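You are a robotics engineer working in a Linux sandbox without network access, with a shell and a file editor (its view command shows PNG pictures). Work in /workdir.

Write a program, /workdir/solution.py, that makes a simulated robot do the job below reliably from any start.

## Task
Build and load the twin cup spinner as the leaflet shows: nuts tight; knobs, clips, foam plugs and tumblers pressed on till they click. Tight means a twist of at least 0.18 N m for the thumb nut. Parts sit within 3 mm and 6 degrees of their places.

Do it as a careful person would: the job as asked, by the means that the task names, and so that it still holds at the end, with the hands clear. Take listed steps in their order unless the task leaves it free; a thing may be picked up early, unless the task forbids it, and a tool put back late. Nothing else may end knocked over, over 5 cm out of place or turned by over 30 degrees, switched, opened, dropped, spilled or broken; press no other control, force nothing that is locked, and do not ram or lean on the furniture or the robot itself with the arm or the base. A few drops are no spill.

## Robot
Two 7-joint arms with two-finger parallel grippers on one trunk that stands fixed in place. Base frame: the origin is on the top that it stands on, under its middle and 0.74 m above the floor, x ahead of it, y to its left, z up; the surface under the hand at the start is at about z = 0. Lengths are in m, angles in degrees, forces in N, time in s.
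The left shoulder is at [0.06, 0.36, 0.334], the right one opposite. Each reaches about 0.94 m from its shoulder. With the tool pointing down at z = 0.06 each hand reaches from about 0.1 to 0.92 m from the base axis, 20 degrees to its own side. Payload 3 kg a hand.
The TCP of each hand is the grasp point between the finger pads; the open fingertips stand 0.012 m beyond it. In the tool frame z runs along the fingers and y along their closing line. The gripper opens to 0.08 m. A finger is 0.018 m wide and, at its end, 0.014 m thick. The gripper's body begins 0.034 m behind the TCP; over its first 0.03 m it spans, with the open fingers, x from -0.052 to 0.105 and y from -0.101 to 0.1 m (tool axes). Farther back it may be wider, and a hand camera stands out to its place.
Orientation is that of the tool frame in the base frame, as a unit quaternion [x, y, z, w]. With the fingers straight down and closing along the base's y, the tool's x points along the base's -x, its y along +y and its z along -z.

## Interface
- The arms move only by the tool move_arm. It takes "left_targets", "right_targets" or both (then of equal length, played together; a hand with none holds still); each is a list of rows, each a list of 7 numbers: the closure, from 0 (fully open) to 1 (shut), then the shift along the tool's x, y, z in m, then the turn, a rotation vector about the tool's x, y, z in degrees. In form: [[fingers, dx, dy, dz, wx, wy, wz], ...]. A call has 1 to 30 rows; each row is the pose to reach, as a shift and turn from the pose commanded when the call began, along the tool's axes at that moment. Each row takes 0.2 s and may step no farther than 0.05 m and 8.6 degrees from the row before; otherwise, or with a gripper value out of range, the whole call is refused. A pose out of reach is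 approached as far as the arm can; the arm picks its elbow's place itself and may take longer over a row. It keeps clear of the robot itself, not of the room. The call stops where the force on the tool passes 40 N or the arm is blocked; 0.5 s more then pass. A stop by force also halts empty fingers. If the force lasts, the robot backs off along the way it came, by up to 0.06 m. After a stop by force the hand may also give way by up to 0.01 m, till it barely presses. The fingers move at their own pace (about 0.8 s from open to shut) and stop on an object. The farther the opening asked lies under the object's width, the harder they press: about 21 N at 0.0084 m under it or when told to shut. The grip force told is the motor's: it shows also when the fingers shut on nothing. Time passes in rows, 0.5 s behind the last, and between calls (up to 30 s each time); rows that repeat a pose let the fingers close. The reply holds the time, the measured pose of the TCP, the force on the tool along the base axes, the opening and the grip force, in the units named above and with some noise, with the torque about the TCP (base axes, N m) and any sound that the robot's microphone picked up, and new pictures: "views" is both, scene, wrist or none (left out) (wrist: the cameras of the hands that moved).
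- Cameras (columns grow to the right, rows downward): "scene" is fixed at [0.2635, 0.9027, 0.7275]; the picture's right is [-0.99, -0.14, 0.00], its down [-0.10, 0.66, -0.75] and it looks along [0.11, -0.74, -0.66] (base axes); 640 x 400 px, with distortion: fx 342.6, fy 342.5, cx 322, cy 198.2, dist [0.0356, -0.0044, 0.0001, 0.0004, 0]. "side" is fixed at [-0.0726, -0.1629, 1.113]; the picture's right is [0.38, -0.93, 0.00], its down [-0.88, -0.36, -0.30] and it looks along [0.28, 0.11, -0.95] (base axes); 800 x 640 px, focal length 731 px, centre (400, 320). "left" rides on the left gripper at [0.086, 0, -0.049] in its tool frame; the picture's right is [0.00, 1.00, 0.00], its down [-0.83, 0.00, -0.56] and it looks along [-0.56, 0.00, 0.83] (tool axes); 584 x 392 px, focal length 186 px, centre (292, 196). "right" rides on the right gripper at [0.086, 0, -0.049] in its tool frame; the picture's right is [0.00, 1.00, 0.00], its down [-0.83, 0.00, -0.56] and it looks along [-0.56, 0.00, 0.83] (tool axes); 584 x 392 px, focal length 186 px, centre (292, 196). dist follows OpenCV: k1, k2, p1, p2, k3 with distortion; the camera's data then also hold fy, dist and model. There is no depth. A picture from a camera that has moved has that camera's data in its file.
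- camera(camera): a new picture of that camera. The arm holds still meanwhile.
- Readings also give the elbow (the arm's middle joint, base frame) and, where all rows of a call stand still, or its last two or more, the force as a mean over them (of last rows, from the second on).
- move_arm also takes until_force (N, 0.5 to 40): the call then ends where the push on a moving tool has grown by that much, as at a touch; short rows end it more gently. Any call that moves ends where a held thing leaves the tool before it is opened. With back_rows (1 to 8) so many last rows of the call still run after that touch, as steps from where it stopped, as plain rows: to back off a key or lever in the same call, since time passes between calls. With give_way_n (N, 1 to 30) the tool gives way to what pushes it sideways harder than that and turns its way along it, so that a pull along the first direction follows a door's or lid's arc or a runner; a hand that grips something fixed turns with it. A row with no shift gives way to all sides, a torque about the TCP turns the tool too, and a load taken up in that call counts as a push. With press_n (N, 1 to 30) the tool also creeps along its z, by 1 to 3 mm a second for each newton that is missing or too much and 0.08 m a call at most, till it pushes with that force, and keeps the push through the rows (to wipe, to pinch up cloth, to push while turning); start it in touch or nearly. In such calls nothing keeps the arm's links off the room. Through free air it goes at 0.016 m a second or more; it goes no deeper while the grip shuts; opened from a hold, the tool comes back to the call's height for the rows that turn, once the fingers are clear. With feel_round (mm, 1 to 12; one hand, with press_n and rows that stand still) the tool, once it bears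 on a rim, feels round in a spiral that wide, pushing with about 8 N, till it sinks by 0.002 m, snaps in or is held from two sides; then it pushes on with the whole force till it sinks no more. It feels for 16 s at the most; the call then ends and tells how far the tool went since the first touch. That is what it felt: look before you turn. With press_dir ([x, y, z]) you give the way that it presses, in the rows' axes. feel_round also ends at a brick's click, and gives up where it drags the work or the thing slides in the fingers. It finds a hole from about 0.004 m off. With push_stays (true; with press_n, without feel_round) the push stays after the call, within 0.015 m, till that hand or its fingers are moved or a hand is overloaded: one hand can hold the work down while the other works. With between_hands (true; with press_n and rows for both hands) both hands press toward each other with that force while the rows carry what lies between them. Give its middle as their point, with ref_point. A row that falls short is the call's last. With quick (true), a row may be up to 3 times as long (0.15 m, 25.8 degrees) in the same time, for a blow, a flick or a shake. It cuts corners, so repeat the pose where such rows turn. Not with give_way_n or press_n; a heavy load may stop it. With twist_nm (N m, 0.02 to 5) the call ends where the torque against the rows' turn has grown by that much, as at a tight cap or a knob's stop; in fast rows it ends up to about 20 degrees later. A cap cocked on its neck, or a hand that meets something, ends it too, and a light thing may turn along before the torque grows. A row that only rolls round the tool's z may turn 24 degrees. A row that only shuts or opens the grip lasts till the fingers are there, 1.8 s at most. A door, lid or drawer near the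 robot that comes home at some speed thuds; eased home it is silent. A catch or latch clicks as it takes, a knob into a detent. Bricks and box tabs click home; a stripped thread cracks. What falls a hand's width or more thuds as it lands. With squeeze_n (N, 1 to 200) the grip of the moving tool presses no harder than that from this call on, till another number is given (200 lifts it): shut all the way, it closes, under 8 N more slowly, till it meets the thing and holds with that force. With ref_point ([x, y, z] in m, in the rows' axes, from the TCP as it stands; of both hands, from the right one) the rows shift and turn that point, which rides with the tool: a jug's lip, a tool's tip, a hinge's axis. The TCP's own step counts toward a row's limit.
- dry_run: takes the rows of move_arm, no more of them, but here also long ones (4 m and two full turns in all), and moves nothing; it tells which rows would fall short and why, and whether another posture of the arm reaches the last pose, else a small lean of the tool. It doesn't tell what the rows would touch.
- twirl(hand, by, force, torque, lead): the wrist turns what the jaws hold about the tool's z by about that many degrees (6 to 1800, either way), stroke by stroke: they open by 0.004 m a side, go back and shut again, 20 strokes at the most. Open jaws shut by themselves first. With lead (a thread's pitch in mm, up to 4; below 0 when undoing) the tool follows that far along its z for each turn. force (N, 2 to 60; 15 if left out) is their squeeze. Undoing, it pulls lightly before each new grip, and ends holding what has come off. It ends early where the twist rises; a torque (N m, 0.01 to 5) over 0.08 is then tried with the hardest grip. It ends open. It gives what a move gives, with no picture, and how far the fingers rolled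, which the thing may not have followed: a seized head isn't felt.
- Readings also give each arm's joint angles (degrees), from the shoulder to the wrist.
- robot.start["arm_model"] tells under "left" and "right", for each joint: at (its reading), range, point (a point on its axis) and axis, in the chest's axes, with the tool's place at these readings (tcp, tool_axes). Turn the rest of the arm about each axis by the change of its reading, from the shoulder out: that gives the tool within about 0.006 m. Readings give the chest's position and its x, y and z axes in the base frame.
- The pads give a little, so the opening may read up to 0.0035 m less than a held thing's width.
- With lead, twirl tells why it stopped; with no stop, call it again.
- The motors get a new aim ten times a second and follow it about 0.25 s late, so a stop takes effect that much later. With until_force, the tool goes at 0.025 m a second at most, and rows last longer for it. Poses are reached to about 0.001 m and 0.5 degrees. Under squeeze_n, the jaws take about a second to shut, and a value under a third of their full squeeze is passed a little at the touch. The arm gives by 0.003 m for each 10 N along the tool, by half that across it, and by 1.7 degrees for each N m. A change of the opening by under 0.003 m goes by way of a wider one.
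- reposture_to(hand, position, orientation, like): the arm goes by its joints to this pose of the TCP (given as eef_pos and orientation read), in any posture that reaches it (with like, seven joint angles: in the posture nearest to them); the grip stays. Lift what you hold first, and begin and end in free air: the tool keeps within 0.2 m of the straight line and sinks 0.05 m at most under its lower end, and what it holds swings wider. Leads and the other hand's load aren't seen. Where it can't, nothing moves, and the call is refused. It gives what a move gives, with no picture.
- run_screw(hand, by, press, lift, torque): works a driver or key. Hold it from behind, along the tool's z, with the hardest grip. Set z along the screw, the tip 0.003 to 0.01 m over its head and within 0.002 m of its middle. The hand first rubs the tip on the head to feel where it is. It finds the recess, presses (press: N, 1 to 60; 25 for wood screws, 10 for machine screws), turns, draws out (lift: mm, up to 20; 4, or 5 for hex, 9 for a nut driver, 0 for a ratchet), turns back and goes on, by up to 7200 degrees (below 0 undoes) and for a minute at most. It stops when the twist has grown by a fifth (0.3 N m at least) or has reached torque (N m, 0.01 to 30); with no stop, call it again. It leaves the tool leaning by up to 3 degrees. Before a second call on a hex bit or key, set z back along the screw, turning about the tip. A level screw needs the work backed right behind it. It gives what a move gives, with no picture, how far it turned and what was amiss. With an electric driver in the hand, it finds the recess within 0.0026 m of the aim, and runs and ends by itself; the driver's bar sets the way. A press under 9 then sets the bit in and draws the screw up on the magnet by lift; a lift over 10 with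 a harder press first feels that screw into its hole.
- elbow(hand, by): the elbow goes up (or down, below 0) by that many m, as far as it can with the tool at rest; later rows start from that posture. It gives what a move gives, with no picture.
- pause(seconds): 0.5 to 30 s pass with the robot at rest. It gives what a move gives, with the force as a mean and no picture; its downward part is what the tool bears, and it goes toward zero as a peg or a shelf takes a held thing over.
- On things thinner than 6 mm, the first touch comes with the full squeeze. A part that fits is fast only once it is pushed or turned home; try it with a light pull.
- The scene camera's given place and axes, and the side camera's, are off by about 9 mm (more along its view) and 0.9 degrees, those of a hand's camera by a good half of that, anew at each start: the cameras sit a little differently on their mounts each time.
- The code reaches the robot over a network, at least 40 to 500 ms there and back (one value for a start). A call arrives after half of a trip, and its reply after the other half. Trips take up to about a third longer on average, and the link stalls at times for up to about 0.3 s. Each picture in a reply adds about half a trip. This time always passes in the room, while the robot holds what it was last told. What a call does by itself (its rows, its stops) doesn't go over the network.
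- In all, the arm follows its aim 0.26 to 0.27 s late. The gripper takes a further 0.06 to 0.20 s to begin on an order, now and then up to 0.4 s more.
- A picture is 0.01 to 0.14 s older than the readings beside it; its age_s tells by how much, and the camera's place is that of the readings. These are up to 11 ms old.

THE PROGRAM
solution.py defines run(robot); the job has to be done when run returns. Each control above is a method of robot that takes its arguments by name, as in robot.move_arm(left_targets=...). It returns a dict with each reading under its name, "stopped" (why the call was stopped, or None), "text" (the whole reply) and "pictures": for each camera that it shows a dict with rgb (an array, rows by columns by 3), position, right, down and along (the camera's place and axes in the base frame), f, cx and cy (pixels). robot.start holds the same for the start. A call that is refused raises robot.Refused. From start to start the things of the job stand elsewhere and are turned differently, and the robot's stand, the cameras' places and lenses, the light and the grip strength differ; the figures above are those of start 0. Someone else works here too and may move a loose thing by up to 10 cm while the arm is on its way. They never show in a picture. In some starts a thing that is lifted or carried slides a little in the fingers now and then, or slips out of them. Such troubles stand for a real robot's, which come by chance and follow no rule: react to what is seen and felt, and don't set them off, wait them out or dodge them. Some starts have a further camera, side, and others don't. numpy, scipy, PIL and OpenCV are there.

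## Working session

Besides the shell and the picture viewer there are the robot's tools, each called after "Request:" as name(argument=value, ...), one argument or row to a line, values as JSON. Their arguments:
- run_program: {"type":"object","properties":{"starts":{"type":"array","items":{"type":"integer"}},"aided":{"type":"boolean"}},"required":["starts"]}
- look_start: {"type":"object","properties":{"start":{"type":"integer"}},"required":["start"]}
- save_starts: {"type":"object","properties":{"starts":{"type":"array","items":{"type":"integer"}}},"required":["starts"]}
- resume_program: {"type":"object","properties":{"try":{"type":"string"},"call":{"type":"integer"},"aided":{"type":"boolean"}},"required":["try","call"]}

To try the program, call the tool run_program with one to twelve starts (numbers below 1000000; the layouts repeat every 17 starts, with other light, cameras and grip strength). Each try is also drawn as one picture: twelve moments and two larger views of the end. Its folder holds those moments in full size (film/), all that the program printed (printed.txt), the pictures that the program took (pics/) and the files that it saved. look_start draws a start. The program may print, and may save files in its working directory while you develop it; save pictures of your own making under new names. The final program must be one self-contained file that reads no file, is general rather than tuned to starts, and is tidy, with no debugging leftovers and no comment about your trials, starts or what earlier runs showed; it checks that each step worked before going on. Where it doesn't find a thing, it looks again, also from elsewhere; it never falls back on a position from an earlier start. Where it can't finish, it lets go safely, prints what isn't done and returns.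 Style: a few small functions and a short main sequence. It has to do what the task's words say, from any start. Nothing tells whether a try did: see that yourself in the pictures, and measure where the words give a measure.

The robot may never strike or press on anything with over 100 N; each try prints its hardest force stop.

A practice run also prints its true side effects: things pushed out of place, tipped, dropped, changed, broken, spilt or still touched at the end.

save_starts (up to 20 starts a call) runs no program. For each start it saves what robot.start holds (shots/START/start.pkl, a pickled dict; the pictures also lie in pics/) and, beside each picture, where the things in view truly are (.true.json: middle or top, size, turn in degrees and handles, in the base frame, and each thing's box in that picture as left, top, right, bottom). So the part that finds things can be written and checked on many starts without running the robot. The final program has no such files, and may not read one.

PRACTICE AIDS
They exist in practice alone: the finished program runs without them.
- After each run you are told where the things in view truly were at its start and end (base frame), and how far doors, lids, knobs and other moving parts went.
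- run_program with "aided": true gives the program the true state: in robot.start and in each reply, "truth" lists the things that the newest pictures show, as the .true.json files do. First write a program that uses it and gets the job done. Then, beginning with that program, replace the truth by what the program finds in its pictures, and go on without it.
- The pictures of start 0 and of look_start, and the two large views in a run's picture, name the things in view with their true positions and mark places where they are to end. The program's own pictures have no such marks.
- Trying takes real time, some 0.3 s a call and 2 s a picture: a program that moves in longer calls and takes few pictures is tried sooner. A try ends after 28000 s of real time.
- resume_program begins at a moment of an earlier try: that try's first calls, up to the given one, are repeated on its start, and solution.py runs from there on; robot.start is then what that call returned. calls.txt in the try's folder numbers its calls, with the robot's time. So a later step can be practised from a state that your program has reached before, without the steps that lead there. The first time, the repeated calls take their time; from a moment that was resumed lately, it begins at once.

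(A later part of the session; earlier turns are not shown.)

```bash
cd /workdir && cat src/50_vision.py src/60_plan.py
```

```text
# ---------------------------------------------------------------- seeing

ON_BENCH = (8, 8, 0, 0, 0, 8)  # how far a fit may shift and turn a thing


COLOURS = {  # tests on the tints of red and blue and on the lightness
    'gold': lambda r, b, light: (r > 0.02) & (b < -0.09) & (r < 0.03 - b),
    'red': lambda r, b, light: (r > 0.4) & (b < 0.22 * r) & (b > -0.5 * r),
    'pink': lambda r, b, light: (r > 0.25) & (b > 0.22 * r),
    'green': lambda r, b, light: (r < -0.15) & (b < -0.1),
    'blue': lambda r, b, light: (b - r > 0.09) & (r < 0) & (b > 0),
    'black': lambda r, b, light: (light < -0.5) & (np.hypot(r, b) < 0.16),
    'white': lambda r, b, light: (light > -0.9) & (np.hypot(r, b) < 0.08),
}


def grain(tones):
    """Per pixel, how plainly an edge passes, with twice its normal's angle as the phase."""
    smooth = cv2.GaussianBlur(tones, (0, 0), 0.7)
    dx, dy = (cv2.Sobel(smooth, -1, k, 1 - k, scale=1 / 8) for k in (1, 0))
    xx, xy, yy = (cv2.GaussianBlur(a @ np.ones(3, np.float32), (0, 0), 0.8) for a in (dx * dx, dx * dy, dy * dy))
    return (xx - yy + 2j * xy) / (xx + yy + 0.05)


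def facing(normals):
    """What to multiply the grain by, so that edges with these normals count as one."""
    return (normals[..., 0] - 1j * normals[..., 1]) ** 2


class Picture:
    """A hand camera's picture and where the hand was."""

    def __init__(self, arm, shot):
        self.arm, self.gap, self.rgb, self.focal = arm, arm.gap, shot['rgb'], shot['f']
        self.middle = np.array([shot['cx'], shot['cy']]) - 0.5
        self.tool = axes_pose(np.zeros(3), unit(np.array(shot['right'])), unit(np.array(shot['along']))) @ inv(CAMERA)
        self.tool[:3, 3] = arm.pose[:3, 3]
        half = arm.gap / 2
        fingers = [Solid(12, y, z) for thick, z in ((18, (-12, 14)), (33, (-36, -8)))
                   for y in mirrored((half - 1.5, half + thick))]
        self.hand = Thing('hand', Shape(Solid(25, 105, (-100, -32)), *fingers), self.tool)

    @property
    def camera(self):
        return self.tool @ self.arm.mount

    @cached_property
    def tones(self):
        return np.sqrt(self.rgb.astype(np.float32) + 4)

    @cached_property
    def grain(self):
        return grain(self.tones)

    @cached_property
    def clear(self):
        """Per pixel, whether the view goes past the hand."""
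        rows, columns = np.mgrid[2:self.rgb.shape[0]:4, 2:self.rgb.shape[1]:4]
        rays = np.c_[(np.c_[columns.ravel(), rows.ravel()] - self.middle) / self.focal, np.ones(rows.size)]
        seen = self.shows(apply(self.camera, 300 * rays)).reshape(rows.shape)
        return cv2.resize(seen.astype(np.float32), self.rgb.shape[1::-1])

    @cached_property
    def tints(self):
        """Per pixel, the logarithms of red and of blue against green, and of the lightness, all against the bench."""
        red, green, blue = np.log(cv2.GaussianBlur(self.rgb.astype(np.float32), (0, 0), 0.8) + 8).transpose(2, 0, 1)
        tints = np.dstack([red - green, blue - green, (red + green + blue) / 3])
        upper = tints[:300:4, ::4].reshape(-1, 3)
        return tints - np.median(upper[norm(upper[:, :2], axis=1) < 0.25], 0)

    def project(self, points):
        local = apply(inv(self.camera), points)
        return self.focal * local[..., :2] / np.maximum(local[..., 2:], 1) + self.middle

    def sample(self, field, pixels):
        columns, rows = np.moveaxis(np.rint(pixels).astype(int), -1, 0)
        return field[rows.clip(0, field.shape[0] - 1), columns.clip(0, field.shape[1] - 1)]

    def shows(self, points, hiders=()):
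        """Which points lie in the picture, with neither the hand nor these things in front."""
        pixels, eye = self.project(points), self.camera[:3, 3]
        seen = ((pixels > 4) & (pixels < np.array(self.rgb.shape[1::-1]) - 5)).all(1)
        rays = unit(points - eye)
        for thing in (self.hand, *hiders):
            to_local, offset = inv(thing.pose), thing.centre - eye
            near = seen & (offset @ offset - (rays @ offset) ** 2 < norm(thing.shape.size / 2) ** 2)
            if near.any():
                seen[near] = ~thing.shape.hides(apply(to_local, points[near]), apply(to_local, eye)[0])
        return seen

    def outline(self, shape, place, hiders=()):
        """The visible edge points of a shape at a place, with their pixels and normals in the picture."""
        points, tangents = shape.edges(apply(inv(place), self.camera[:3, 3])[0])
        points, tangents = apply(place, points), tangents @ place[:3, :3].T
        seen = self.shows(points, hiders)
        return self.trace(points[seen], tangents[seen])

    def pads(self):
        """The same for the sharp edges of the dark pads on the hand's own fingers."""
        points = np.array([(9, y, 8.95) for y in np.arange(1.5, 8, 0.5)] + [(9, 9.35, z) for z in np.arange(-4.5, 8)])
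        points, tangents = points + self.gap / 2 * Y, np.where(points[:, 2:] > 8, Y, Z)
        return self.trace(apply(self.tool, np.vstack([points, points * (1, -1, 1)])),
                          np.vstack([tangents, tangents]) @ self.tool[:3, :3].T)

    def trace(self, points, tangents):
        pixels = self.project(points)
        return points, pixels, unit(self.project(points + tangents) - pixels)[:, ::-1] * (1, -1)

    def edge_offsets(self, pixels, normals, reach):
        """How far along each normal the likeliest edge lies, and how plain it is (0 to 1)."""
        steps = np.arange(-reach - 2, reach + 2.1, 0.5)
        line = pixels[:, None] + steps[:, None] * normals[:, None]
        beside = (normals[:, ::-1] * (1, -1))[:, None]
        profile = sum(cv2.remap(self.tones, (line + k * beside).astype(np.float32), None, cv2.INTER_CUBIC,
                                borderMode=cv2.BORDER_REPLICATE) for k in (-1, 0, 1)) / 3
        slope = norm(cv2.filter2D(profile, -1, np.array([[-0.1, -0.3, -0.35, 0, 0.35, 0.3, 0.1]])), axis=2)
        before, here, after = slope[:, 3:-5], slope[:, 4:-4], slope[:, 5:-3]
        merit = np.where((here >= before) & (here > after), np.minimum(here, 2), 0)
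        best = np.arange(len(merit)), (merit * np.exp(-1.4 * (steps[4:-4] / reach) ** 2)).argmax(1)
        fine = (before - after)[best] / 4 / np.minimum((before - 2 * here + after)[best], -1e-6)
        return steps[4:-4][best[1]] + fine.clip(-0.5, 0.5), ((merit[best] - 0.1) / 0.5).clip(0, 1)


def fit(thing, pictures, play=ON_BENCH, hiders=(), reaches=(5, 3, 2, 1.5), axes=np.eye(3), calibrate=()):
    """Moves a thing with its riders, and the mounts of the listed arms' cameras, till its edges match the pictures.

    Returns the share of its edges that is found there."""
    play = np.r_[play, [5, 5, 5, 0.6, 0.6, 0.6] * len(calibrate)]
    total, found = np.zeros(len(play)), 0.0
    for reach in reaches:
        rows, offsets, weights, centre = [], [], [], thing.centre
        for picture, piece in itertools.product(pictures, [thing] + thing.riders + [None] * bool(calibrate and reach < 6)):
            points, pixels, normals = picture.pads() if piece is None else picture.outline(
                piece.shape, piece.pose, [hider for hider in hiders if hider is not piece])
            if len(points) < 8:
                continue
            camera = picture.camera
            local = apply(inv(camera), points)
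            pull = np.c_[normals, -(normals * local[:, :2]).sum(1) / local[:, 2]] * picture.focal / local[:, 2:]
            world = pull @ camera[:3, :3].T * (piece is not None)
            mount = -np.c_[pull, np.radians(np.cross(local, pull))]
            rows.append(np.hstack([world @ axes, np.radians(np.cross(points - centre, world)) @ axes]
                                  + [mount * (arm is picture.arm) for arm in calibrate]) * play)
            offset, weight = picture.edge_offsets(pixels, normals, reach)
            offsets.append(offset), weights.append(weight)
        if not rows:
            return 0.0
        rows, offsets, weights = map(np.concatenate, (rows, offsets, weights))
        step = np.zeros(len(play))
        for _ in range(8):
            trust = weights / (1 + ((offsets - rows @ step) * 4 / reach) ** 2)
            step = np.linalg.solve(rows.T * trust @ rows + np.eye(len(play)), rows.T @ (trust * offsets) - total)
        total += step
        found = np.mean(weights * np.exp(-(offsets - rows @ step) ** 2))
        shift, turn, *mounts = (step * play).reshape(-1, 3)
        thing.pose = pose(axes @ shift) @ turn_about(centre, axes @ turn) @ thing.pose
        for k, arm in enumerate(calibrate):
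            arm.mount = arm.mount @ pose(*mounts[2 * k:2 * k + 2])
    return found


def likeness(thing, pictures, hiders=()):
    """How well a thing's edges and colours match the pictures (0 to 1); None if they show too little of it."""
    edges, colours = [], []
    for picture in pictures:
        points, pixels, normals = picture.outline(thing.shape, thing.pose, hiders)
        edges.append((picture.sample(picture.grain, pixels) * facing(normals)).real)
        for colour, points in thing.shape.patches:
            points = points[~thing.shape.hides(points, apply(inv(thing.pose), picture.camera[:3, 3])[0])]
            points = apply(thing.pose, points)
            tints = picture.sample(picture.tints, picture.project(points[picture.shows(points, hiders)]))
            colours.append((colour, COLOURS[colour](*tints.T)))
    shares = [np.concatenate([hits for c, hits in colours if c == colour]) for colour in {c for c, _ in colours}]
    edges = np.concatenate(edges)
    if len(edges) < 25 or not any(map(len, shares)):
        return None
    return edges.mean() * min(1.0, *(hits.mean() / 0.55 for hits in shares if len(hits)))


class Overhead:
    """Pictures of a patch of the bench, merged into views from straight above for any height."""

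    def __init__(self, pictures, low, high, step=3.0):
        self.pictures, self.step, self.layers = pictures, step, {}
        self.grid = np.stack(np.meshgrid(*(np.arange(a, b, step) for a, b in zip(low, high)), 0), -1)[:, :, 0]

    def layer(self, height, colour=None):
        """The share of the pictures that show this colour at this height, or else the grain there."""
        if (height, colour) not in self.layers:
            points, total, weights = self.grid + height * Z, 0, 1e-3
            for picture in self.pictures:
                pixels = picture.project(points).astype(np.float32)
                weight = cv2.remap(picture.clear, pixels, None, cv2.INTER_LINEAR)
                weight *= (300 / norm(points - picture.camera[:3, 3], axis=-1)) ** 2
                view = cv2.remap(picture.tints if colour else picture.tones, pixels, None, cv2.INTER_LINEAR)
                total = total + weight * (COLOURS[colour](*view.transpose(2, 0, 1)) if colour else grain(view))
                weights = weights + weight
            self.layers[height, colour] = (total / (weights + 0.15)).astype(np.float32 if colour else np.complex64)
        return self.layers[height, colour]

    def gather(self, points, cells, colour=None):
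        """The layers' values at these points (rows) round each cell (columns)."""
        offsets = np.rint(points[:, :2] / self.step).astype(int) @ (1, self.grid.shape[1])
        return np.array([self.layer(height, colour).take(cells + offset, mode='clip')
                         for height, offset in zip(np.rint(points[:, 2] / 5) * 5, offsets)])

    def places(self, shape, rest, yaws, count):
        """The poses in which a shape, resting so, best matches from above."""
        points, tangents = shape.edges(apply(inv(rest), 3000 * Z)[0])
        up, tangents = rest[2, :3], tangents @ rest[:3, :3].T
        top = np.flatnonzero((abs(tangents[:, 2]) < 0.2) & (shape.distance(points + 2.5 * up) > 0.05))
        top = top[::len(top) // 90 + 1]
        points, normals = apply(rest, points[top]), np.cross(tangents[top], Z)
        colour, patch = min(shape.patches, key=lambda entry: entry[0] in ('white', 'black'))
        patch = apply(rest, patch[:14])
        reach = int(norm(points[:, :2], axis=1).max() / self.step) + 1
        busy = cv2.blur(abs(self.layer(np.rint(points[:, 2].max() / 5) * 5)), (2 * reach, 2 * reach))
        cells, found = np.flatnonzero(busy > 0.04), []
        for yaw in yaws:
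            turn = pose(turn=yaw * Z)
            score = self.gather(apply(turn, patch), cells, colour).mean(0)
            near, score = cells[score > 0.3], score[score > 0.3].clip(max=0.6)
            score *= (facing(apply(turn, normals)) @ self.gather(apply(turn, points), near)).real / len(points)
            found += [(score[k], near[k], turn) for k in np.argsort(-score)[:60] if score[k] > 0.04]
        places, probes = [], shape.skin[::len(shape.skin) // 40 + 1]
        for score, cell, turn in sorted(found, key=lambda entry: -entry[0])[:600]:
            place = turn @ rest
            place[:3, 3] += self.grid.reshape(-1, 3)[cell]
            if len(places) < count and all(shape.distance(apply(inv(p) @ place, probes)).max() > 8 for p in places):
                places.append(place)
        return places


def overlap(thing, others):
    points = np.vstack([thing.shape.skin[::3], [solid.centre for solid in thing.shape.solids]])
    return clearance(apply(thing.pose, points)[None], others)[0] < -3 or any(
        norm(thing.centre - other.centre) < 15 for other in others)


def search(shape, view, known, count=1, rests=(np.eye(4),), span=360, least=0.25):
    """The best matches of a shape that stand clear of the known things and of each other."""
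    matches = []
    for rest in rests:
        yaws = np.arange(0, span, np.degrees(2 * view.step / norm(shape.size[:2]) * 1.5)) if span else [0]
        for place in view.places(shape, rest, yaws, 2 * count + 4):
            thing = Thing('match', shape, place)
            if not overlap(thing, known):
                fit(thing, view.pictures, hiders=known, reaches=(1.3 * view.step, 3, 2))
                matches.append((likeness(thing, view.pictures, known) or 0, thing))
    found = []
    for score, thing in sorted(matches, key=lambda match: -match[0]):
        thing.score = score
        if score > least and len(found) < count and not overlap(thing, known + found):
            found.append(thing)
    return found



# ---------------------------------------------------------------- planning a move

SET_DOWN = 8 * Z
AWKWARD = 300  # a move that costs more is compared with two moves by way of the bench


class Way:
    """Tool poses from free air down to a part or its place, the posture to start in, and the fingers' opening."""

    def __init__(self, site, k, arm, cost, posture):
        self.part, self.grasp, self.path, self.gap = site.part, site.holds[site.groups[k]], site.paths[k], site.gaps[k]
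        self.arm, self.cost, self.posture, self.entry = arm, cost, posture, site.entry
        self.place = site.seats[k] @ inv(self.grasp.tool)


def raised(tools, heights):
    tools = np.array(tools)
    tools[..., 2, 3] += heights
    return tools


def lifts(cell, tools, part, lowest):
    """How far to rise from these poses so that hand and load pass over whatever stands near."""
    near = [thing for thing in cell.parts if thing.pose is not None and thing is not part
            and norm((thing.centre - tools[:, :3, 3].mean(0))[:2]) < 260]
    ceiling = max([apply(thing.pose, thing.shape.corners)[:, 2].max() for thing in near] + [20]) + 25
    return np.maximum(ceiling - np.minimum(apply(tools, hand_points(40)[::12])[..., 2].min(1), lowest), 55)


def hand_costs(cell, paths, gaps, part):
    """What it costs to bring the hand along each path, for want of room; infinite if there is too little."""
    flat = [thing for thing in cell.obstacles(part) if thing.name in ('bench', 'plate')]
    others = [thing for thing in cell.obstacles(part) if thing not in flat]
    costs = np.full(len(paths), np.inf)
    for gap in set(gaps):
        live = np.flatnonzero((gaps == gap) & (paths[:, -1, 2, 2] < 0.05) & (abs(paths[:, -1, 2, 1]) < 0.5))
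        for stride, steps in ((9, [-1]), (1, [-1]), (2, range(1, paths.shape[1] - 1))):
            for chunk in np.array_split(live, len(live) * len(steps) // (60 * stride) + 1) if len(live) else ():
                points = apply(paths[chunk][:, steps], hand_points(gap)[::stride]).reshape(len(chunk), -1, 3)
                room = clearance(points, others)
                cost = np.where((room > 1.5) & (clearance(points, flat) > 1.5), 4 * np.maximum(10 - room, 0), np.inf)
                costs[chunk] = cost if stride == 9 else np.maximum(costs[chunk], cost)
            live = live[np.isfinite(costs[live])]
    return costs


def usable_grasps(part):
    """The grasps in which the hand touches the part with its pads alone."""
    return [grasp for grasp in part.kind.grasps
            if part.shape.distance(apply(grasp.tool, hand_points(grasp.width + 5))).min() > 1.8]


class Site:
    """The paths by which a hand gets at a part in some pose: down, then against the entry, then round by a sweep."""

    def __init__(self, cell, part, holds, place, entry=0 * Z, sweep=0):
        seats = (place @ part.kind.turns @ np.array([grasp.tool for grasp in holds])[:, None]).reshape(-1, 4, 4)
        self.part, self.holds, self.seats, self.entry = part, holds, seats, entry
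        self.groups = np.repeat(np.arange(len(holds)), len(part.kind.turns))
        entries = pose(entry) @ seats
        heights = lifts(cell, entries, part, apply(pose(entry) @ place, part.shape.skin)[:, 2].min())
        stops = [raised(entries, height) for height in (heights, (heights + 22) / 2, 22, 0)]
        stops += [pose(entry / 2) @ seats, seats] if entry.any() else []
        stops += [turn_about(place[:3, 3], -turn * Z) @ seats for turn in np.linspace(0, sweep, 5)[1:] if sweep]
        self.paths, self.gaps = np.stack(stops, 1), np.array([grasp.width + 7.0 for grasp in holds])[self.groups]
        self.costs = hand_costs(cell, self.paths, self.gaps, part)
        if not entry.any():
            roomy = np.flatnonzero(np.isfinite(self.costs))
            roomy = roomy[hand_costs(cell, self.paths[roomy], self.gaps[roomy] + 9, part) < self.costs[roomy] + 12]
            self.gaps[roomy] += 9
            self.costs[roomy] -= 12
        self.costs += np.array([grasp.cost / 2 for grasp in holds])[self.groups]
        for tool in cell.failures:
            apart = (inv(tool) @ self.paths[:, 3] - np.eye(4))[:, :3] / (0.6, 0.6, 0.6, 30)
            self.costs += 70 * np.exp(-(apart ** 2).sum((1, 2)))
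        self.open = set(self.groups[np.isfinite(self.costs)])

    def ways(self, arm, wanted=None):
        """An arm's ways along the open paths, with any grasp or with the wanted ones."""
        live = np.flatnonzero(np.isfinite(self.costs) & np.isin(self.groups, list(wanted or self.open)))
        costs, postures, which = arm.ways(self.paths[live], self.costs[live], self.groups[live])
        return [Way(self, k, arm, cost, posture) for k, cost, posture in zip(live[which], costs, postures)]


def nearest(ways):
    return min(ways, key=lambda way: way.cost + distance_in_joints(way.posture, way.arm.posture), default=None)


def plan_move(cell, source, target):
    """The cheapest move from one site to another by either arm: its cost and its two ways, which may be None."""
    best, shared = (np.inf, None, None), source.open & target.open
    for arm in sorted(cell.arms, key=lambda arm: abs(norm((target.paths[0, -1, :3, 3] - arm.points[1])[:2]) - 480)):
        takes = source.ways(arm, shared) if shared and best[0] > 80 else []
        puts = target.ways(arm, {source.holds.index(way.grasp) for way in takes}) if takes else []
        if puts:
            first, last = (np.array([way.posture for way in ways]) for ways in (takes, puts))
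            costs = np.array([[a.cost + b.cost if a.grasp is b.grasp else np.inf for b in puts] for a in takes])
            costs += distance_in_joints(first[:, None], last) + 0.3 * distance_in_joints(first, arm.posture)[:, None]
            i, j = np.unravel_index(costs.argmin(), costs.shape)
            best = min(best, (costs[i, j], takes[i], puts[j]), key=lambda move: move[0])
    return best


def free_places(cell, part, near):
    """Poses in which a part could rest on a free spot of the bench, those near a point first."""
    spots = np.array(list(itertools.product(range(180, 620, 30), range(-900, 700, 30), [0.0])))
    others = [thing for thing in cell.obstacles(part) if thing.name != 'bench']
    room = clearance(spots[:, None] + 3 * Z, others, norm(part.shape.size[:2]) / 2)
    cramped = np.maximum(330 - cdist(spots, [arm.points[1] * (1, 1, 0) for arm in cell.arms]).min(1), 0)
    spots, taken = spots[room > 12][np.argsort((norm(spots - near, axis=1) - 8 * room + 3 * cramped)[room > 12])], []
    for spot in spots:
        if len(taken) < 8 and all(norm(spot - other) > 110 for other in taken):
            taken.append(spot)
            for rest, yaw in itertools.product(part.kind.rests, range(0, 360 // part.kind.folds, 45)):
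                place = pose(spot, yaw * Z) @ rest
                yield pose((spot - apply(place, part.shape.centre)[0]) * (1, 1, 0)) @ place


def cheapest(moves, enough):
    """The cheapest of some moves; the search ends early, and the longer it lasts the less it asks."""
    best = (np.inf, None, None)
    for count, move in enumerate(moves):
        best = min(best, move, key=lambda move: move[0])
        if best[0] < enough + 15 * count:
            break
    return best


def relays(cell, source, target):
    """First moves to free spots from where a part gets to its place, each with the cost of both moves."""
    part = source.part
    within_reach = all(any(site.ways(arm) for arm in cell.arms) for site in (source, target))
    for place in free_places(cell, part, (part.centre + target.seats[0, :3, 3]) / 2) if within_reach else ():
        relay = Site(cell, part, source.holds, place)
        later = plan_move(cell, relay, target)[0] if source.open & relay.open else np.inf
        if later < np.inf:
            cost, first, second = plan_move(cell, source, Site(cell, part, source.holds, place, SET_DOWN))
            yield cost + later, first, second


def clearings(cell, part):
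    """Moves that take one of a part's loose neighbours out of the way."""
    loose = [other for other in cell.parts if other.place is None and 0 < norm(other.centre - part.centre) < 170]
    for other in sorted(loose, key=lambda other: norm(other.centre - part.centre) - other.shape.size[2]):
        source = Site(cell, other, usable_grasps(other), other.pose)
        for place in free_places(cell, other, other.centre) if source.open else ():
            if norm(place[:3, 3] - part.centre) > 180:
                yield plan_move(cell, source, Site(cell, other, source.holds, place, SET_DOWN))


def plan_strokes(cell, nut, seat):
    """The way to a nut that leaves the hand the widest sweep, and that sweep."""
    holds = [Grasp(pose(turn=turn * Z) @ grasp.tool, grasp.width, grasp.cost)
             for grasp in usable_grasps(nut) for turn in (0, 7.5)]
    for sweep in (75, 60, 45, 30, 15):
        site = Site(cell, nut, holds, seat, NUT_TRAVEL * Z, sweep)
        way = nearest([way for arm in cell.arms for way in site.ways(arm)])
        if way:
            return way, sweep
    raise Trouble('no hand can turn the nut')
```

```bash
cd /workdir && cat src/70_survey.py src/90_main.py dev/wrap.py dev/build.sh
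```

```text
# ---------------------------------------------------------------- looking round

AROUND = [(0, 0, 270, 0, 0), (-110, 50, 250, -20, 0), (70, -100, 250, 0, -20), (70, 110, 250, 0, 20),
          (-80, -110, 270, 0, 0), (150, 0, 290, 30, 0), (0, 200, 300, 0, 30), (0, -200, 300, 0, -30)]


def look(arm):
    return Picture(arm, arm.cell.robot.camera(camera=arm.name)['pictures'][arm.name])


def view(arms, eye, target):
    """A picture of a target from this eye, by whichever of the arms gets there best; None if none does."""
    sight = unit(target - eye)
    camera = axes_pose(eye, unit(np.cross(sight, Y + 0.01)), sight)
    tools = np.array([camera @ pose(turn=roll * Z) @ inv(pose(CAMERA[:3, 3], -22 * Y)) for roll in range(0, 360, 20)])
    options = [(arm, *arm.best_posture(tools)) for arm in arms if not arm.load]
    for arm, _, posture, tool in sorted(options, key=lambda o: o[1] + distance_in_joints(o[0].other.posture, o[0].other.home)):
        if posture is not None:
            try:
                arm.go(posture, tool)
                return look(arm)
            except Trouble as trouble:
                print('Looking from elsewhere:', trouble)
    return None


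def views(arms, centre, stations, count):
    """So many pictures from stations round a centre, each given by the eye's offset and the target's."""
    pictures = (view(arms, centre + station[:3], centre + (*station[3:], 0)) for station in np.array(stations, float))
    found = list(itertools.islice(filter(None, pictures), count))
    if not found:
        raise Trouble('no camera gets there')
    return found


def block(name, x, y, top):
    return Thing(name, Shape(Solid(x, y, (0, top))), pose())


def edge_response(pictures, lines, along):
    """How plainly each line (a row of points on the bench) shows as an edge."""
    total, count, points = 0, 20, lines.reshape(-1, 3)
    for picture in pictures:
        seen = picture.shows(points) & (norm(points - picture.camera[:3, 3], axis=1) < 850)
        pixels = picture.project(points)
        response = -(picture.sample(picture.grain, pixels) * facing(unit(picture.project(points + along) - pixels))).real
        total, count = (a + b.reshape(len(lines), -1).sum(1) for a, b in ((total, response * seen), (count, seen)))
    return total / count


def find_walls(cell, pictures):
    """Takes a wall to stand behind the bench's far edge and beside its right one; near by, where no edge shows."""
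    middle = cell.plate.pose[:3, 3] * (1, 1, 0)
    for name, outward, along, span, offsets in (('back', X, Y, (220, 700), np.r_[-600:-230:15, 230:600:15]),
                                                ('side', -Y, X, (430, 800), np.r_[-300:330:15])):
        distances = np.arange(*span, 2.0)
        response = edge_response(pictures, middle + distances[:, None, None] * outward + offsets[:, None] * along, along)
        distance = distances[response.argmax()] if response.max() > 0.15 else span[0]
        cell.room[name] = Thing('wall', WALL, axes_pose(middle + distance * outward, outward, Z))


def find_plate(cell):
    """Looks the bench over from high up and returns the pictures once they show the plate."""
    pictures = []
    for x, y in ((330, 0), (330, 300), (480, -150)):
        for arm, side in zip(cell.arms, (100, -330)):
            pictures += filter(None, [view([arm], np.array([x, y + side, 420.0]), np.array([x + 20, y + side, 0.0]))])
        found = search(PLATE, Overhead(pictures, (0, -900), (800, 700), 6), [], least=0.2) if pictures else []
        if found:
            cell.plate.pose = found[0].pose
            return pictures
    raise Trouble('the plate was not found')


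def calibrate(cell, pictures):
    """Finds the cameras' mounts and the plate's pose together, and settles which end of the plate is which."""
    trials = []
    for start in (cell.plate.pose, cell.plate.pose @ pose(turn=180 * Z)):
        cell.plate.pose = start
        for arm in cell.arms:
            arm.mount = CAMERA
        found = fit(cell.plate, pictures, (8, 8, 0, 0, 0, 4), reaches=(10, 7, 5, 3, 2, 1.5, 1.5), calibrate=cell.arms)
        trials.append((found, cell.plate.pose, [arm.mount for arm in cell.arms]))
    found, cell.plate.pose, mounts = max(trials, key=lambda trial: trial[0])
    for arm, mount in zip(cell.arms, mounts):
        arm.mount = mount
    if found < 0.3:
        raise Trouble('the plate does not match its model')


def find_leaflet(cell, pictures):
    middle, rests = cell.plate.pose[:2, 3], [pose(turn=yaw * Z) @ LEAN for yaw in (-4, 0, 4)]
    found = search(LEAFLET, Overhead(pictures, middle + (0, -300), middle + (400, 300), 5), [cell.plate], 1, rests, 0)
    if not found:
        raise Trouble('the leaflet was not found')
    cell.room['leaflet'] = Thing('leaflet', LEAFLET_STAND, found[0].pose)


def find_parts(cell, overheads, rests=slice(1)):
    """Looks in views from above for the parts that are astray, resting in the chosen ways."""
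    for name in SEARCH_ORDER:
        kind, wanted = KINDS[name], [part for part in cell.parts if part.astray and part.name == name]
        known = cell.standing(cell.room.get('rack'))
        found, span = [], 0 if kind.folds == ROUND and rests == slice(1) else 360 // min(kind.folds, 2)
        for overhead in overheads if wanted else ():
            found += search(kind.shape, overhead, known + found, len(wanted), kind.rests[rests], span, 0.6 * kind.likeness)
            if sum(match.score > 0.8 * kind.likeness for match in found) >= len(wanted):
                overheads = sorted(overheads, key=lambda other: other is not overhead)
                break
        for part, match in zip(wanted, sorted(found, key=lambda match: -match.score)):
            part.pose, part.astray = match.pose, False


def scan_sides(cell, shift=0):
    """Views from above of the bench on either side of the plate."""
    overheads = []
    for side in (1, -1):
        centre = np.array([360 + shift, cell.plate.pose[1, 3] + 370 * side, 0])
        stations = np.array([(0, -170, 265, 0, -40), (-20, -20, 335, 0, 0), (-130, 30, 290, -140, 0),
                             (90, 50, 280, 60, 0), (190, -30, 290, 190, 0), (-90, 60, 280, -70, 0)]) * (1, side, 1, 1, side)
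        overheads.append(Overhead(views(cell.arms, centre, stations, 5), (40, centre[1] - 290), (740, centre[1] + 290)))
    return overheads


def survey(cell):
    """Finds the plate, the walls, the leaflet and all the parts."""
    cell.room = {'unseen': block('unseen', (100, 2000), 2000, 135), 'leaflet': block('leaflet', (400, 2000), 2000, 280),
                 'back': block('wall', (680, 2000), 2000, 2000), 'side': block('wall', 2000, (-2000, -530), 2000)}
    cell.choose_homes()
    pictures = find_plate(cell)
    x, y = cell.plate.pose[:2, 3]
    find_walls(cell, pictures)
    pictures += views(cell.arms, np.array([x, y, 0]), [(0, dy, 380, 0, -450) for dy in (-60, 40, -160, 140)], 1)
    find_walls(cell, pictures)
    cell.room['leaflet'] = block('leaflet', (x + 200, 2000), (y - 300, y + 300), 270)
    stations = np.array([(-30, 60, 260, 0, 0), (50, -100, 240, 0, 0), (-80, 200, 240, 0, 50), (0, 280, 260, 0, 60),
                         (-60, -40, 300, 0, 0), (40, 140, 300, 0, 0)])
    close = [picture for arm, side in zip(cell.arms, (1, -1))
             for picture in views([arm], np.array([x, y, 0]), stations * (1, side, 1, 1, side), 3)]
    calibrate(cell, close)
    find_leaflet(cell, close)
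    cell.parts = [Part(name) for name, _ in leaflet_steps()]
    for shift in (0, -50):
        overheads = scan_sides(cell, shift)
        pictures += [picture for overhead in overheads for picture in overhead.pictures]
        find_walls(cell, pictures)
        find_parts(cell, overheads + [Overhead(close, (60, y - 200), (740, y + 200))])
        if not any(part.astray for part in cell.parts):
            break
    else:
        raise Trouble('not found: ' + ', '.join(part.name for part in cell.parts if part.astray))
    first, second = (part.pose for part in cell.parts if 'arm' in part.name)
    cell.room['rack'] = Thing('rack', RACK, pose((second - first)[:3, 3] / 2 - first[2, 3] * Z) @ first)
    del cell.room['unseen']
    cell.choose_homes()


def seek(cell, part):
    """Finds a part that has been moved or dropped: near where it last was, or else anywhere on the bench."""
    centre = part.centre * (1, 1, 0)
    cell.room['unseen'] = block('unseen', centre[0] + np.array([-200, 200]), centre[1] + np.array([-200, 200]), 135)
    try:
        for wide in (False, True):
            overheads = scan_sides(cell) if wide else [
                Overhead(views(cell.arms, centre, AROUND, 4), centre[:2] - 240, centre[:2] + 240)]
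            find_parts(cell, overheads)
            if not part.astray:
                return
    finally:
        del cell.room['unseen']
    raise Trouble(f'the {part.name} is lost')


# ---------------------------------------------------------------- the job

def plan_pick(cell, name, goal, entry):
    """Ways to take a loose part of a kind and to bring it to its goal, or else to a spot on the way there."""
    loose = [part for part in cell.parts if part.name == name and part.place is None]
    holds = usable_grasps(loose[0])
    sites = [(Site(cell, part, holds, part.pose), Site(cell, part, holds, goal, entry)) for part in loose]
    best = direct = min((plan_move(cell, *pair) for pair in sites), key=lambda move: move[0])
    if best[0] > AWKWARD:
        relay = cheapest((move for pair in sites for move in relays(cell, *pair)), 250)
        best = relay if relay[0] < direct[0] else direct
    if best[0] == np.inf:
        best = cheapest((move for part in loose for move in clearings(cell, part)), 150)
    if best[0] == np.inf:
        raise Trouble(f'no hand can bring the {name} to its place')
    return best[1], best[2], best is direct


def plan_put(arm, goal=None, entry=None):
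    """A way to bring the load, held as it is, to its goal, or else to a free spot."""
    cell, part = arm.cell, arm.load
    holds = [Grasp(inv(arm.hold), arm.held_gap + 1, 0)]
    places = ((place, SET_DOWN) for place in free_places(cell, part, arm.pose[:3, 3]))
    for place, way_in in itertools.chain([(goal, entry)] if goal is not None else [], places):
        way = nearest(Site(cell, part, holds, place, way_in).ways(arm))
        if way:
            return way, place is goal
    raise Trouble(f'there is nowhere to put the {part.name}')


def recover(cell):
    """Gets the hands back to free air, and notes a load that is gone."""
    for arm in cell.arms:
        if arm.load and abs(arm.gap - arm.held_gap) > 4:
            arm.load.pose, arm.load.astray, arm.load = arm.pose @ arm.hold, True, None
        elif arm.trail and not arm.load and arm.read('grasp_force') > 5:
            arm.jaws(arm.gap + 8)
        back_out(arm)


def persist(cell, action, *arguments):
    """Does something, and tries again after a mishap."""
    for attempt in range(TRIES):
        try:
            recover(cell)
            for part in cell.parts:
                if part.astray:
                    seek(cell, part)
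            return action(cell, *arguments)
        except Trouble as trouble:
            if attempt == TRIES - 1:
                raise
            print('Trying again:', trouble)
            cell.failures += [] if cell.attempt is None else [cell.attempt]
        finally:
            cell.attempt = None


def install(cell, name, place):
    """Brings a part of a kind to a place on the plate, if need be by way of the bench, and returns it."""
    for _ in range(6):
        for part in cell.plate.riders:
            if part.name == name and norm((part.place - place)[:3, 3]) < 10:
                return confirm(cell, part)
        goal, entry = cell.plate.pose @ place, cell.plate.pose[:3, :3] @ KINDS[name].entry
        holder = next((arm for arm in cell.arms if arm.load), None)
        if holder:
            way, final = plan_put(holder, goal if holder.misses < 2 else None, entry)
        else:
            first, way, final = plan_pick(cell, name, goal, entry)
            take(cell, first)
        (mount if final else set_down)(cell, way)
    raise Trouble(f'the {name} cannot be turned the right way')


def withdraw(cell):
    """Sets down what a hand still holds, and takes both hands clear."""
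    for arm in cell.arms:
        if arm.load:
            set_down(cell, plan_put(arm)[0])
    for arm in cell.arms:
        arm.park()


def run(robot):
    cell, steps = Cell(robot), leaflet_steps()
    try:
        survey(cell)
        persist(cell, make_room, cell.plate.pose)
        while steps:
            part = persist(cell, install, *steps[0])
            if part.name == 'nut':
                persist(cell, tighten, part)
            del steps[0]
        print('The spinner is built and loaded.')
    except Trouble as trouble:
        print(f'Stopped: {trouble}. Not done:', ', '.join(name for name, _ in steps))
    try:
        recover(cell)
        withdraw(cell)
    except Trouble as trouble:
        print('The hands are not clear:', trouble)


# ================= development wrapper =================
import pickle, time, traceback, builtins, glob, resource
np.set_printoptions(precision=1, suppress=True, linewidth=200, legacy='1.25')
G = globals(); LOG = open('log.txt', 'w'); LOOKS = []; S = dict(calls=0, cell=None, step=0, troubles=[], truth=None)
def log(*a): builtins.print('%d %.0f' % (S['calls'], S['cell'].reading['clock'] if S['cell'] else 0), *a, file=LOG, flush=True)
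def print(*a):
    log('PRINT', *a); S['troubles'].append('%d@%d ' % (S['step'], S['calls']) + ' '.join(map(str, a))[:150].replace('Trying again: the ', ''))
class Proxy:
    def __init__(s, r): s.r = r; s.start = r.start; s.Refused = r.Refused
    def __getattr__(s, n):
        def f(**k):
            out = getattr(s.r, n)(**k); S['calls'] += 1; S['truth'] = out.get('truth') or S['truth']
            h = re.findall('heard:.*', out.get('text', ''))
            if h or out.get('stopped'): log('  ~', n, *h, str(out.get('stopped'))[:110])
            if S.get('verbose') and n == 'move_arm':
                hand = 'left' if 'left_targets' in k else 'right'; rows = k[hand + '_targets']
                log('    >', len(rows), 'rows to', 1000 * np.array(rows[-1][1:4]), {a: b for a, b in k.items() if 'targets' not in a and 'dir' not in a}, 'at', 1000 * np.array(out[hand + '_eef_pos']), 'F', out[hand + '_force'], 'gap %.1f' % (1000 * out[hand + '_finger_gap']), out['text'].split('clock')[0][:200].replace('\n', ' '))
            return out
        return f
def wrap(name, before=None, after=None):
    f = G[name]
    def g(*a, **k):
        c = before(*a, **k) if before else None
        try: out = f(*a, **k)
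        except Trouble:
            if after and name in ('spot',): after(c, None, *a, **k)
            raise
        if after: after(c, out, *a, **k)
        return out
    G[name] = g
def dd(a, b): return '[%.1f %.1f %.1f/%.1f]' % (*(b - a)[:3, 3], turn_of(b @ inv(a))[2])
def tl(T): return int(round(np.degrees(np.arccos(np.clip(-T[2, 2], -1, 1))))) * (1 if T[2, 0] > 0 else -1)
def true_err(p):
    n = dict(arm='collar', plate='base plate').get(p.name.split()[-1], p.name.split()[-1]); c = p.centre
    t = [1000 * np.array(t['centre']) - c for t in S['truth'] or [] if n in t['name']]
    return 'true[%.1f %.1f %.1f]' % tuple(min(t, key=norm)) if t and min(map(norm, t)) < 110 else ''
def a_look(c, p, arm):
    cell = arm.cell; LOOKS.append(dict(call=S['calls'], arm=arm.name, tool=arm.pose, gap=arm.gap, mount=arm.mount, q=arm.posture, plate=cell.plate.pose, load=arm.load and arm.load.name, hold=arm.hold,
        parts=[(t.name, t.pose, t.place is not None, t.astray, t is arm.load) for t in cell.parts]))
wrap('look', None, a_look)
def a_spot(c, o, cell, part, pic, *a):
    s = likeness(S['seen'], [pic], others(cell, part)); log('  spot', part.name, dd(c, part.pose), 'like', s and round(s, 2), 'fit', dd(c, S['seen'].pose), true_err(part))
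wrap('spot', lambda cell, part, *a: part.pose, a_spot)
wrap('locate_plate', lambda cell, *a: cell.plate.pose, lambda c, o, cell, *a: log('  plate', dd(c, cell.plate.pose), 'fit', dd(c, S['seen'].pose), 'found %.2f' % S['found'], true_err(cell.plate)))
def a_fit(c, o, thing, *a, **k): S['found'] = o; S['fit'] = (c, thing.pose)
wrap('refit', None, lambda c, o, *a: S.update(seen=o))
wrap('fit', lambda thing, *a, **k: thing.pose, a_fit)
def a_hold(c, o, arm, pic):
    pts, fa = arm.imprint; m = lambda h: (pic.sample(pic.grain, pic.project(apply(pic.tool @ h, pts))) * fa).real.sum() / (len(pts) + 5)
    log('  hold %d %.2f gap %.1f' % (len(pts), m(arm.hold), arm.gap), true_err(arm.load))
    if not np.allclose(c, arm.hold): M = arm.hold @ inv(c); print('slid', arm.load.name, M[:3, 3], turn_of(M)[1].round(1), 'was %.2f' % m(c))
wrap('check_hold', lambda arm, pic: arm.hold, a_hold)
wrap('likeness', None, lambda c, o, t, *a: S.update(like=(o, t.pose)))
wrap('seated', None, lambda c, o, cell, p, pic: log('  seated', o, p.name, dd(p.pose, S['like'][1]), misfit(p, p.pose, S['like'][1]), S['like'][0] and round(S['like'][0], 2), true_err(p)))
def a_push(c, o, arm, d, f, seat, **k):
    e = (seat - arm.pose)[:3, 3]; R = S['cell'].plate.pose[:3, :3]
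    log('  push', f, k or '', 'left %.1f' % (e @ d), 'side', (e - d * (e @ d)) @ R, 'F', arm.read('force') @ R, 'T', (100 * arm.read('torque') @ R).round(), 'CLICK' if o else '')
wrap('push', None, a_push)
def wy(w): return '%s %s cost %d tilt %d gap %d width %d at %s' % (w.part.name, w.arm.name, w.cost, tl(w.path[0]), w.gap, w.grasp.width, w.grasp.tool[:3, 3])
wrap('take', lambda cell, w: log('take', wy(w)), lambda c, o, cell, w: log('  taken gap %.1f' % w.arm.gap, 'grip', w.arm.read('grasp_force'), 'F', w.arm.read('force'), 'slid', (w.arm.hold @ w.grasp.tool)[:3, 3]))
wrap('mount', lambda cell, w, *a: log('mount', wy(w)), lambda c, o, cell, w, *a: log('  mounted'))
wrap('set_down', lambda cell, w: log('set_down', wy(w), w.place[:3, 3]))
wrap('plan_strokes', None, lambda c, o, *a: log('strokes', wy(o[0]), 'sweep', o[1]))
wrap('regrip', None, lambda c, o, arm, *a: LOG.write('[0.0 %.1f F%.0f]' % (arm.gap, norm(arm.read('force')))))
wrap('cinch', lambda *a: S['calls'], lambda c, o, arm, *a: log('  cinch', o, S['calls'] - c, arm.read('torque')[2].round(2).item(), 'F', arm.read('force'), arm.posture.round()))
wrap('seek', lambda cell, p: log('seek', p.name, p.centre), lambda c, o, cell, p: log('  found', p.centre, turn_of(p.pose), true_err(p)))
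wrap('find_walls', None, lambda c, o, cell, *a: log('walls', cell.room['back'].pose[0, 3].round(), cell.room['side'].pose[1, 3].round()))
wrap('find_plate', None, lambda c, o, cell: log('plate', cell.plate.pose[:2, 3], turn_of(cell.plate.pose), true_err(cell.plate)))
wrap('calibrate', None, lambda c, o, cell, p: log('calibrated', len(p), cell.plate.pose[:3, 3], turn_of(cell.plate.pose), true_err(cell.plate), *[np.r_[(inv(CAMERA) @ a.mount)[:3, 3], turn_of(inv(CAMERA) @ a.mount)] for a in cell.arms]))
wrap('search', None, lambda c, o, shape, *a, **k: o and log('<%s %s>' % (next((n for n, v in KINDS.items() if v.shape is shape), ''), ' '.join('%.2f' % t.score for t in o))))
wrap('drag_plate', lambda cell, w, stud, goal: log('drag', wy(w), dd(cell.plate.pose, goal)))
_slide = Arm.slide
def slide(arm, tool, *a, **k):
    q0, t0 = arm.posture, arm.pose
    try: return _slide(arm, tool, *a, **k)
    except Trouble as t:
        if 'short' in str(t):
            st = inv(arm.pose) @ tool; txt = arm.cell.robot.dry_run(**{arm.name + '_targets': [[arm.closure, *(st[:3, 3] / 1000), *turn_of(st)]]})['text']
            log('  SHORT by', (tool - arm.pose)[:3, 3], turn_of(st), 'of', (tool - t0)[:3, 3], 'q', q0.round(), arm.posture.round(), 'F', arm.read('force'), re.sub(r'.*?\(row', '', txt)[:110])
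        raise
Arm.slide = slide
def state(cell):
    return dict(calls=S['calls'], step=S['step'], clock=cell.reading['clock'], start={k: v for k, v in S['start'].items() if k not in ('pictures', 'truth')}, plate=cell.plate.pose,
        room={k: (t.name, t.pose) for k, t in cell.room.items()}, parts=[(p.name, p.pose, p.place, p.astray) for p in cell.parts], arms=[(a.mount, a.home, a.closure, a.posture) for a in cell.arms])
def b_persist(cell, action, *a):
    if action.__name__ == 'install': S['step'] += 1
    pickle.dump(state(cell), open('state_%02d%s.pkl' % (S['step'], 't' if action.__name__ == 'tighten' else ''), 'wb')); pickle.dump(LOOKS, open('looks.pkl', 'wb'))
    log('== step', S['step'], action.__name__, a[0] if a and isinstance(a[0], str) else '', 'cpu %.0f' % time.process_time())
    if S['step'] > STOP: raise KeyboardInterrupt
wrap('persist', b_persist)
def restore(cell, st):
    cell.plate.pose = st['plate']; shapes = dict(wall=Shape(Solid((8, 2000), 2000, (0, 2000))), leaflet=LEAFLET_STAND, rack=RACK)
    cell.room = {k: Thing(n, shapes[n], p) for k, (n, p) in st['room'].items()}; cell.parts = [Part(p[0]) for p in st['parts']]
    for p, (_, *v) in zip(cell.parts, st['parts']): p.pose, p.place, p.astray = v
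    cell.plate.riders = [p for p in cell.parts if p.place is not None]
    for a, v in zip(cell.arms, st['arms']): a.mount, a.home, a.closure = v[:3]
import fcntl, ctypes, gc
def gated(f):
    def g(*a):
        for k in itertools.cycle(range(4)):
            lock = open('/tmp/slot%d' % k, 'w')
            try: fcntl.flock(lock, fcntl.LOCK_EX | fcntl.LOCK_NB); break
            except OSError: lock.close(); __import__('select').select([], [], [], 0.3)
        try: return f(*a)
        finally: gc.collect(); ctypes.CDLL('libc.so.6').malloc_trim(0); lock.close()
    return g
survey, seek = gated(survey), gated(seek)
final_run = run
def run(robot):
    proxy = Proxy(robot); S['start'] = robot.start; init = Cell.__init__
    if RESUME and robot.start['clock'] > 5:
        st = pickle.load(open('/workdir/runs/%s/state_%s.pkl' % RESUME, 'rb')); S['start'] = st['start']; proxy.start = {**st['start'], **robot.start}
        builtins.print('resumed, posture off by', [abs(v[3] - robot.start[h + '_joint angles']).max().round() for v, h in zip(st['arms'], ('left', 'right')) if len(v) > 3])
        skip = max(st['step'] - 1, 0); S['calls'], S['step'] = st['calls'], skip; steps = leaflet_steps()
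        def resumed(cell):
            restore(cell, st); G['leaflet_steps'] = lambda: steps
            if RESUME[1].endswith('t'):
                S['step'] += 1; persist(cell, tighten, min((p for p in cell.parts if p.place is not None), key=lambda p: norm((p.place - steps[skip][1])[:3, 3]))); del steps[0]
            del steps[:skip]
        G['survey'] = resumed; G['leaflet_steps'] = lambda: steps
        if st['step']: G['make_room'] = lambda *a: None
    def cell_init(s, r): init(s, r); S['cell'] = s
    Cell.__init__ = cell_init
    try: final_run(proxy)
    except KeyboardInterrupt: pass
    except Exception: log(traceback.format_exc()); builtins.print(traceback.format_exc()[-500:])
    pickle.dump(LOOKS, open('looks.pkl', 'wb'))
    builtins.print('step', S['step'], 'cpu %.0f' % time.process_time(), 'MB %d' % (resource.getrusage(0).ru_maxrss / 1e3), '|', ' | '.join(S['troubles'])[-700:])
#!/bin/bash
# build.sh [stop step] [run state]  -> dev solution.py ; build.sh final -> plain
cd /workdir; cat src/*.py > solution.py
if [ "$1" != final ]; then
  echo "STOP = ${1:-99}" >> solution.py
  if [ -n "$2" ]; then echo "RESUME = ('$2', '$3')" >> solution.py; python -c "
import pickle; s=pickle.load(open('runs/$2/state_$3.pkl','rb')); print('call', s['calls'], s['clock'])"; else echo "RESUME = None" >> solution.py; fi
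  cat dev/wrap.py $EXTRA >> solution.py
fi
python -m py_compile solution.py
```

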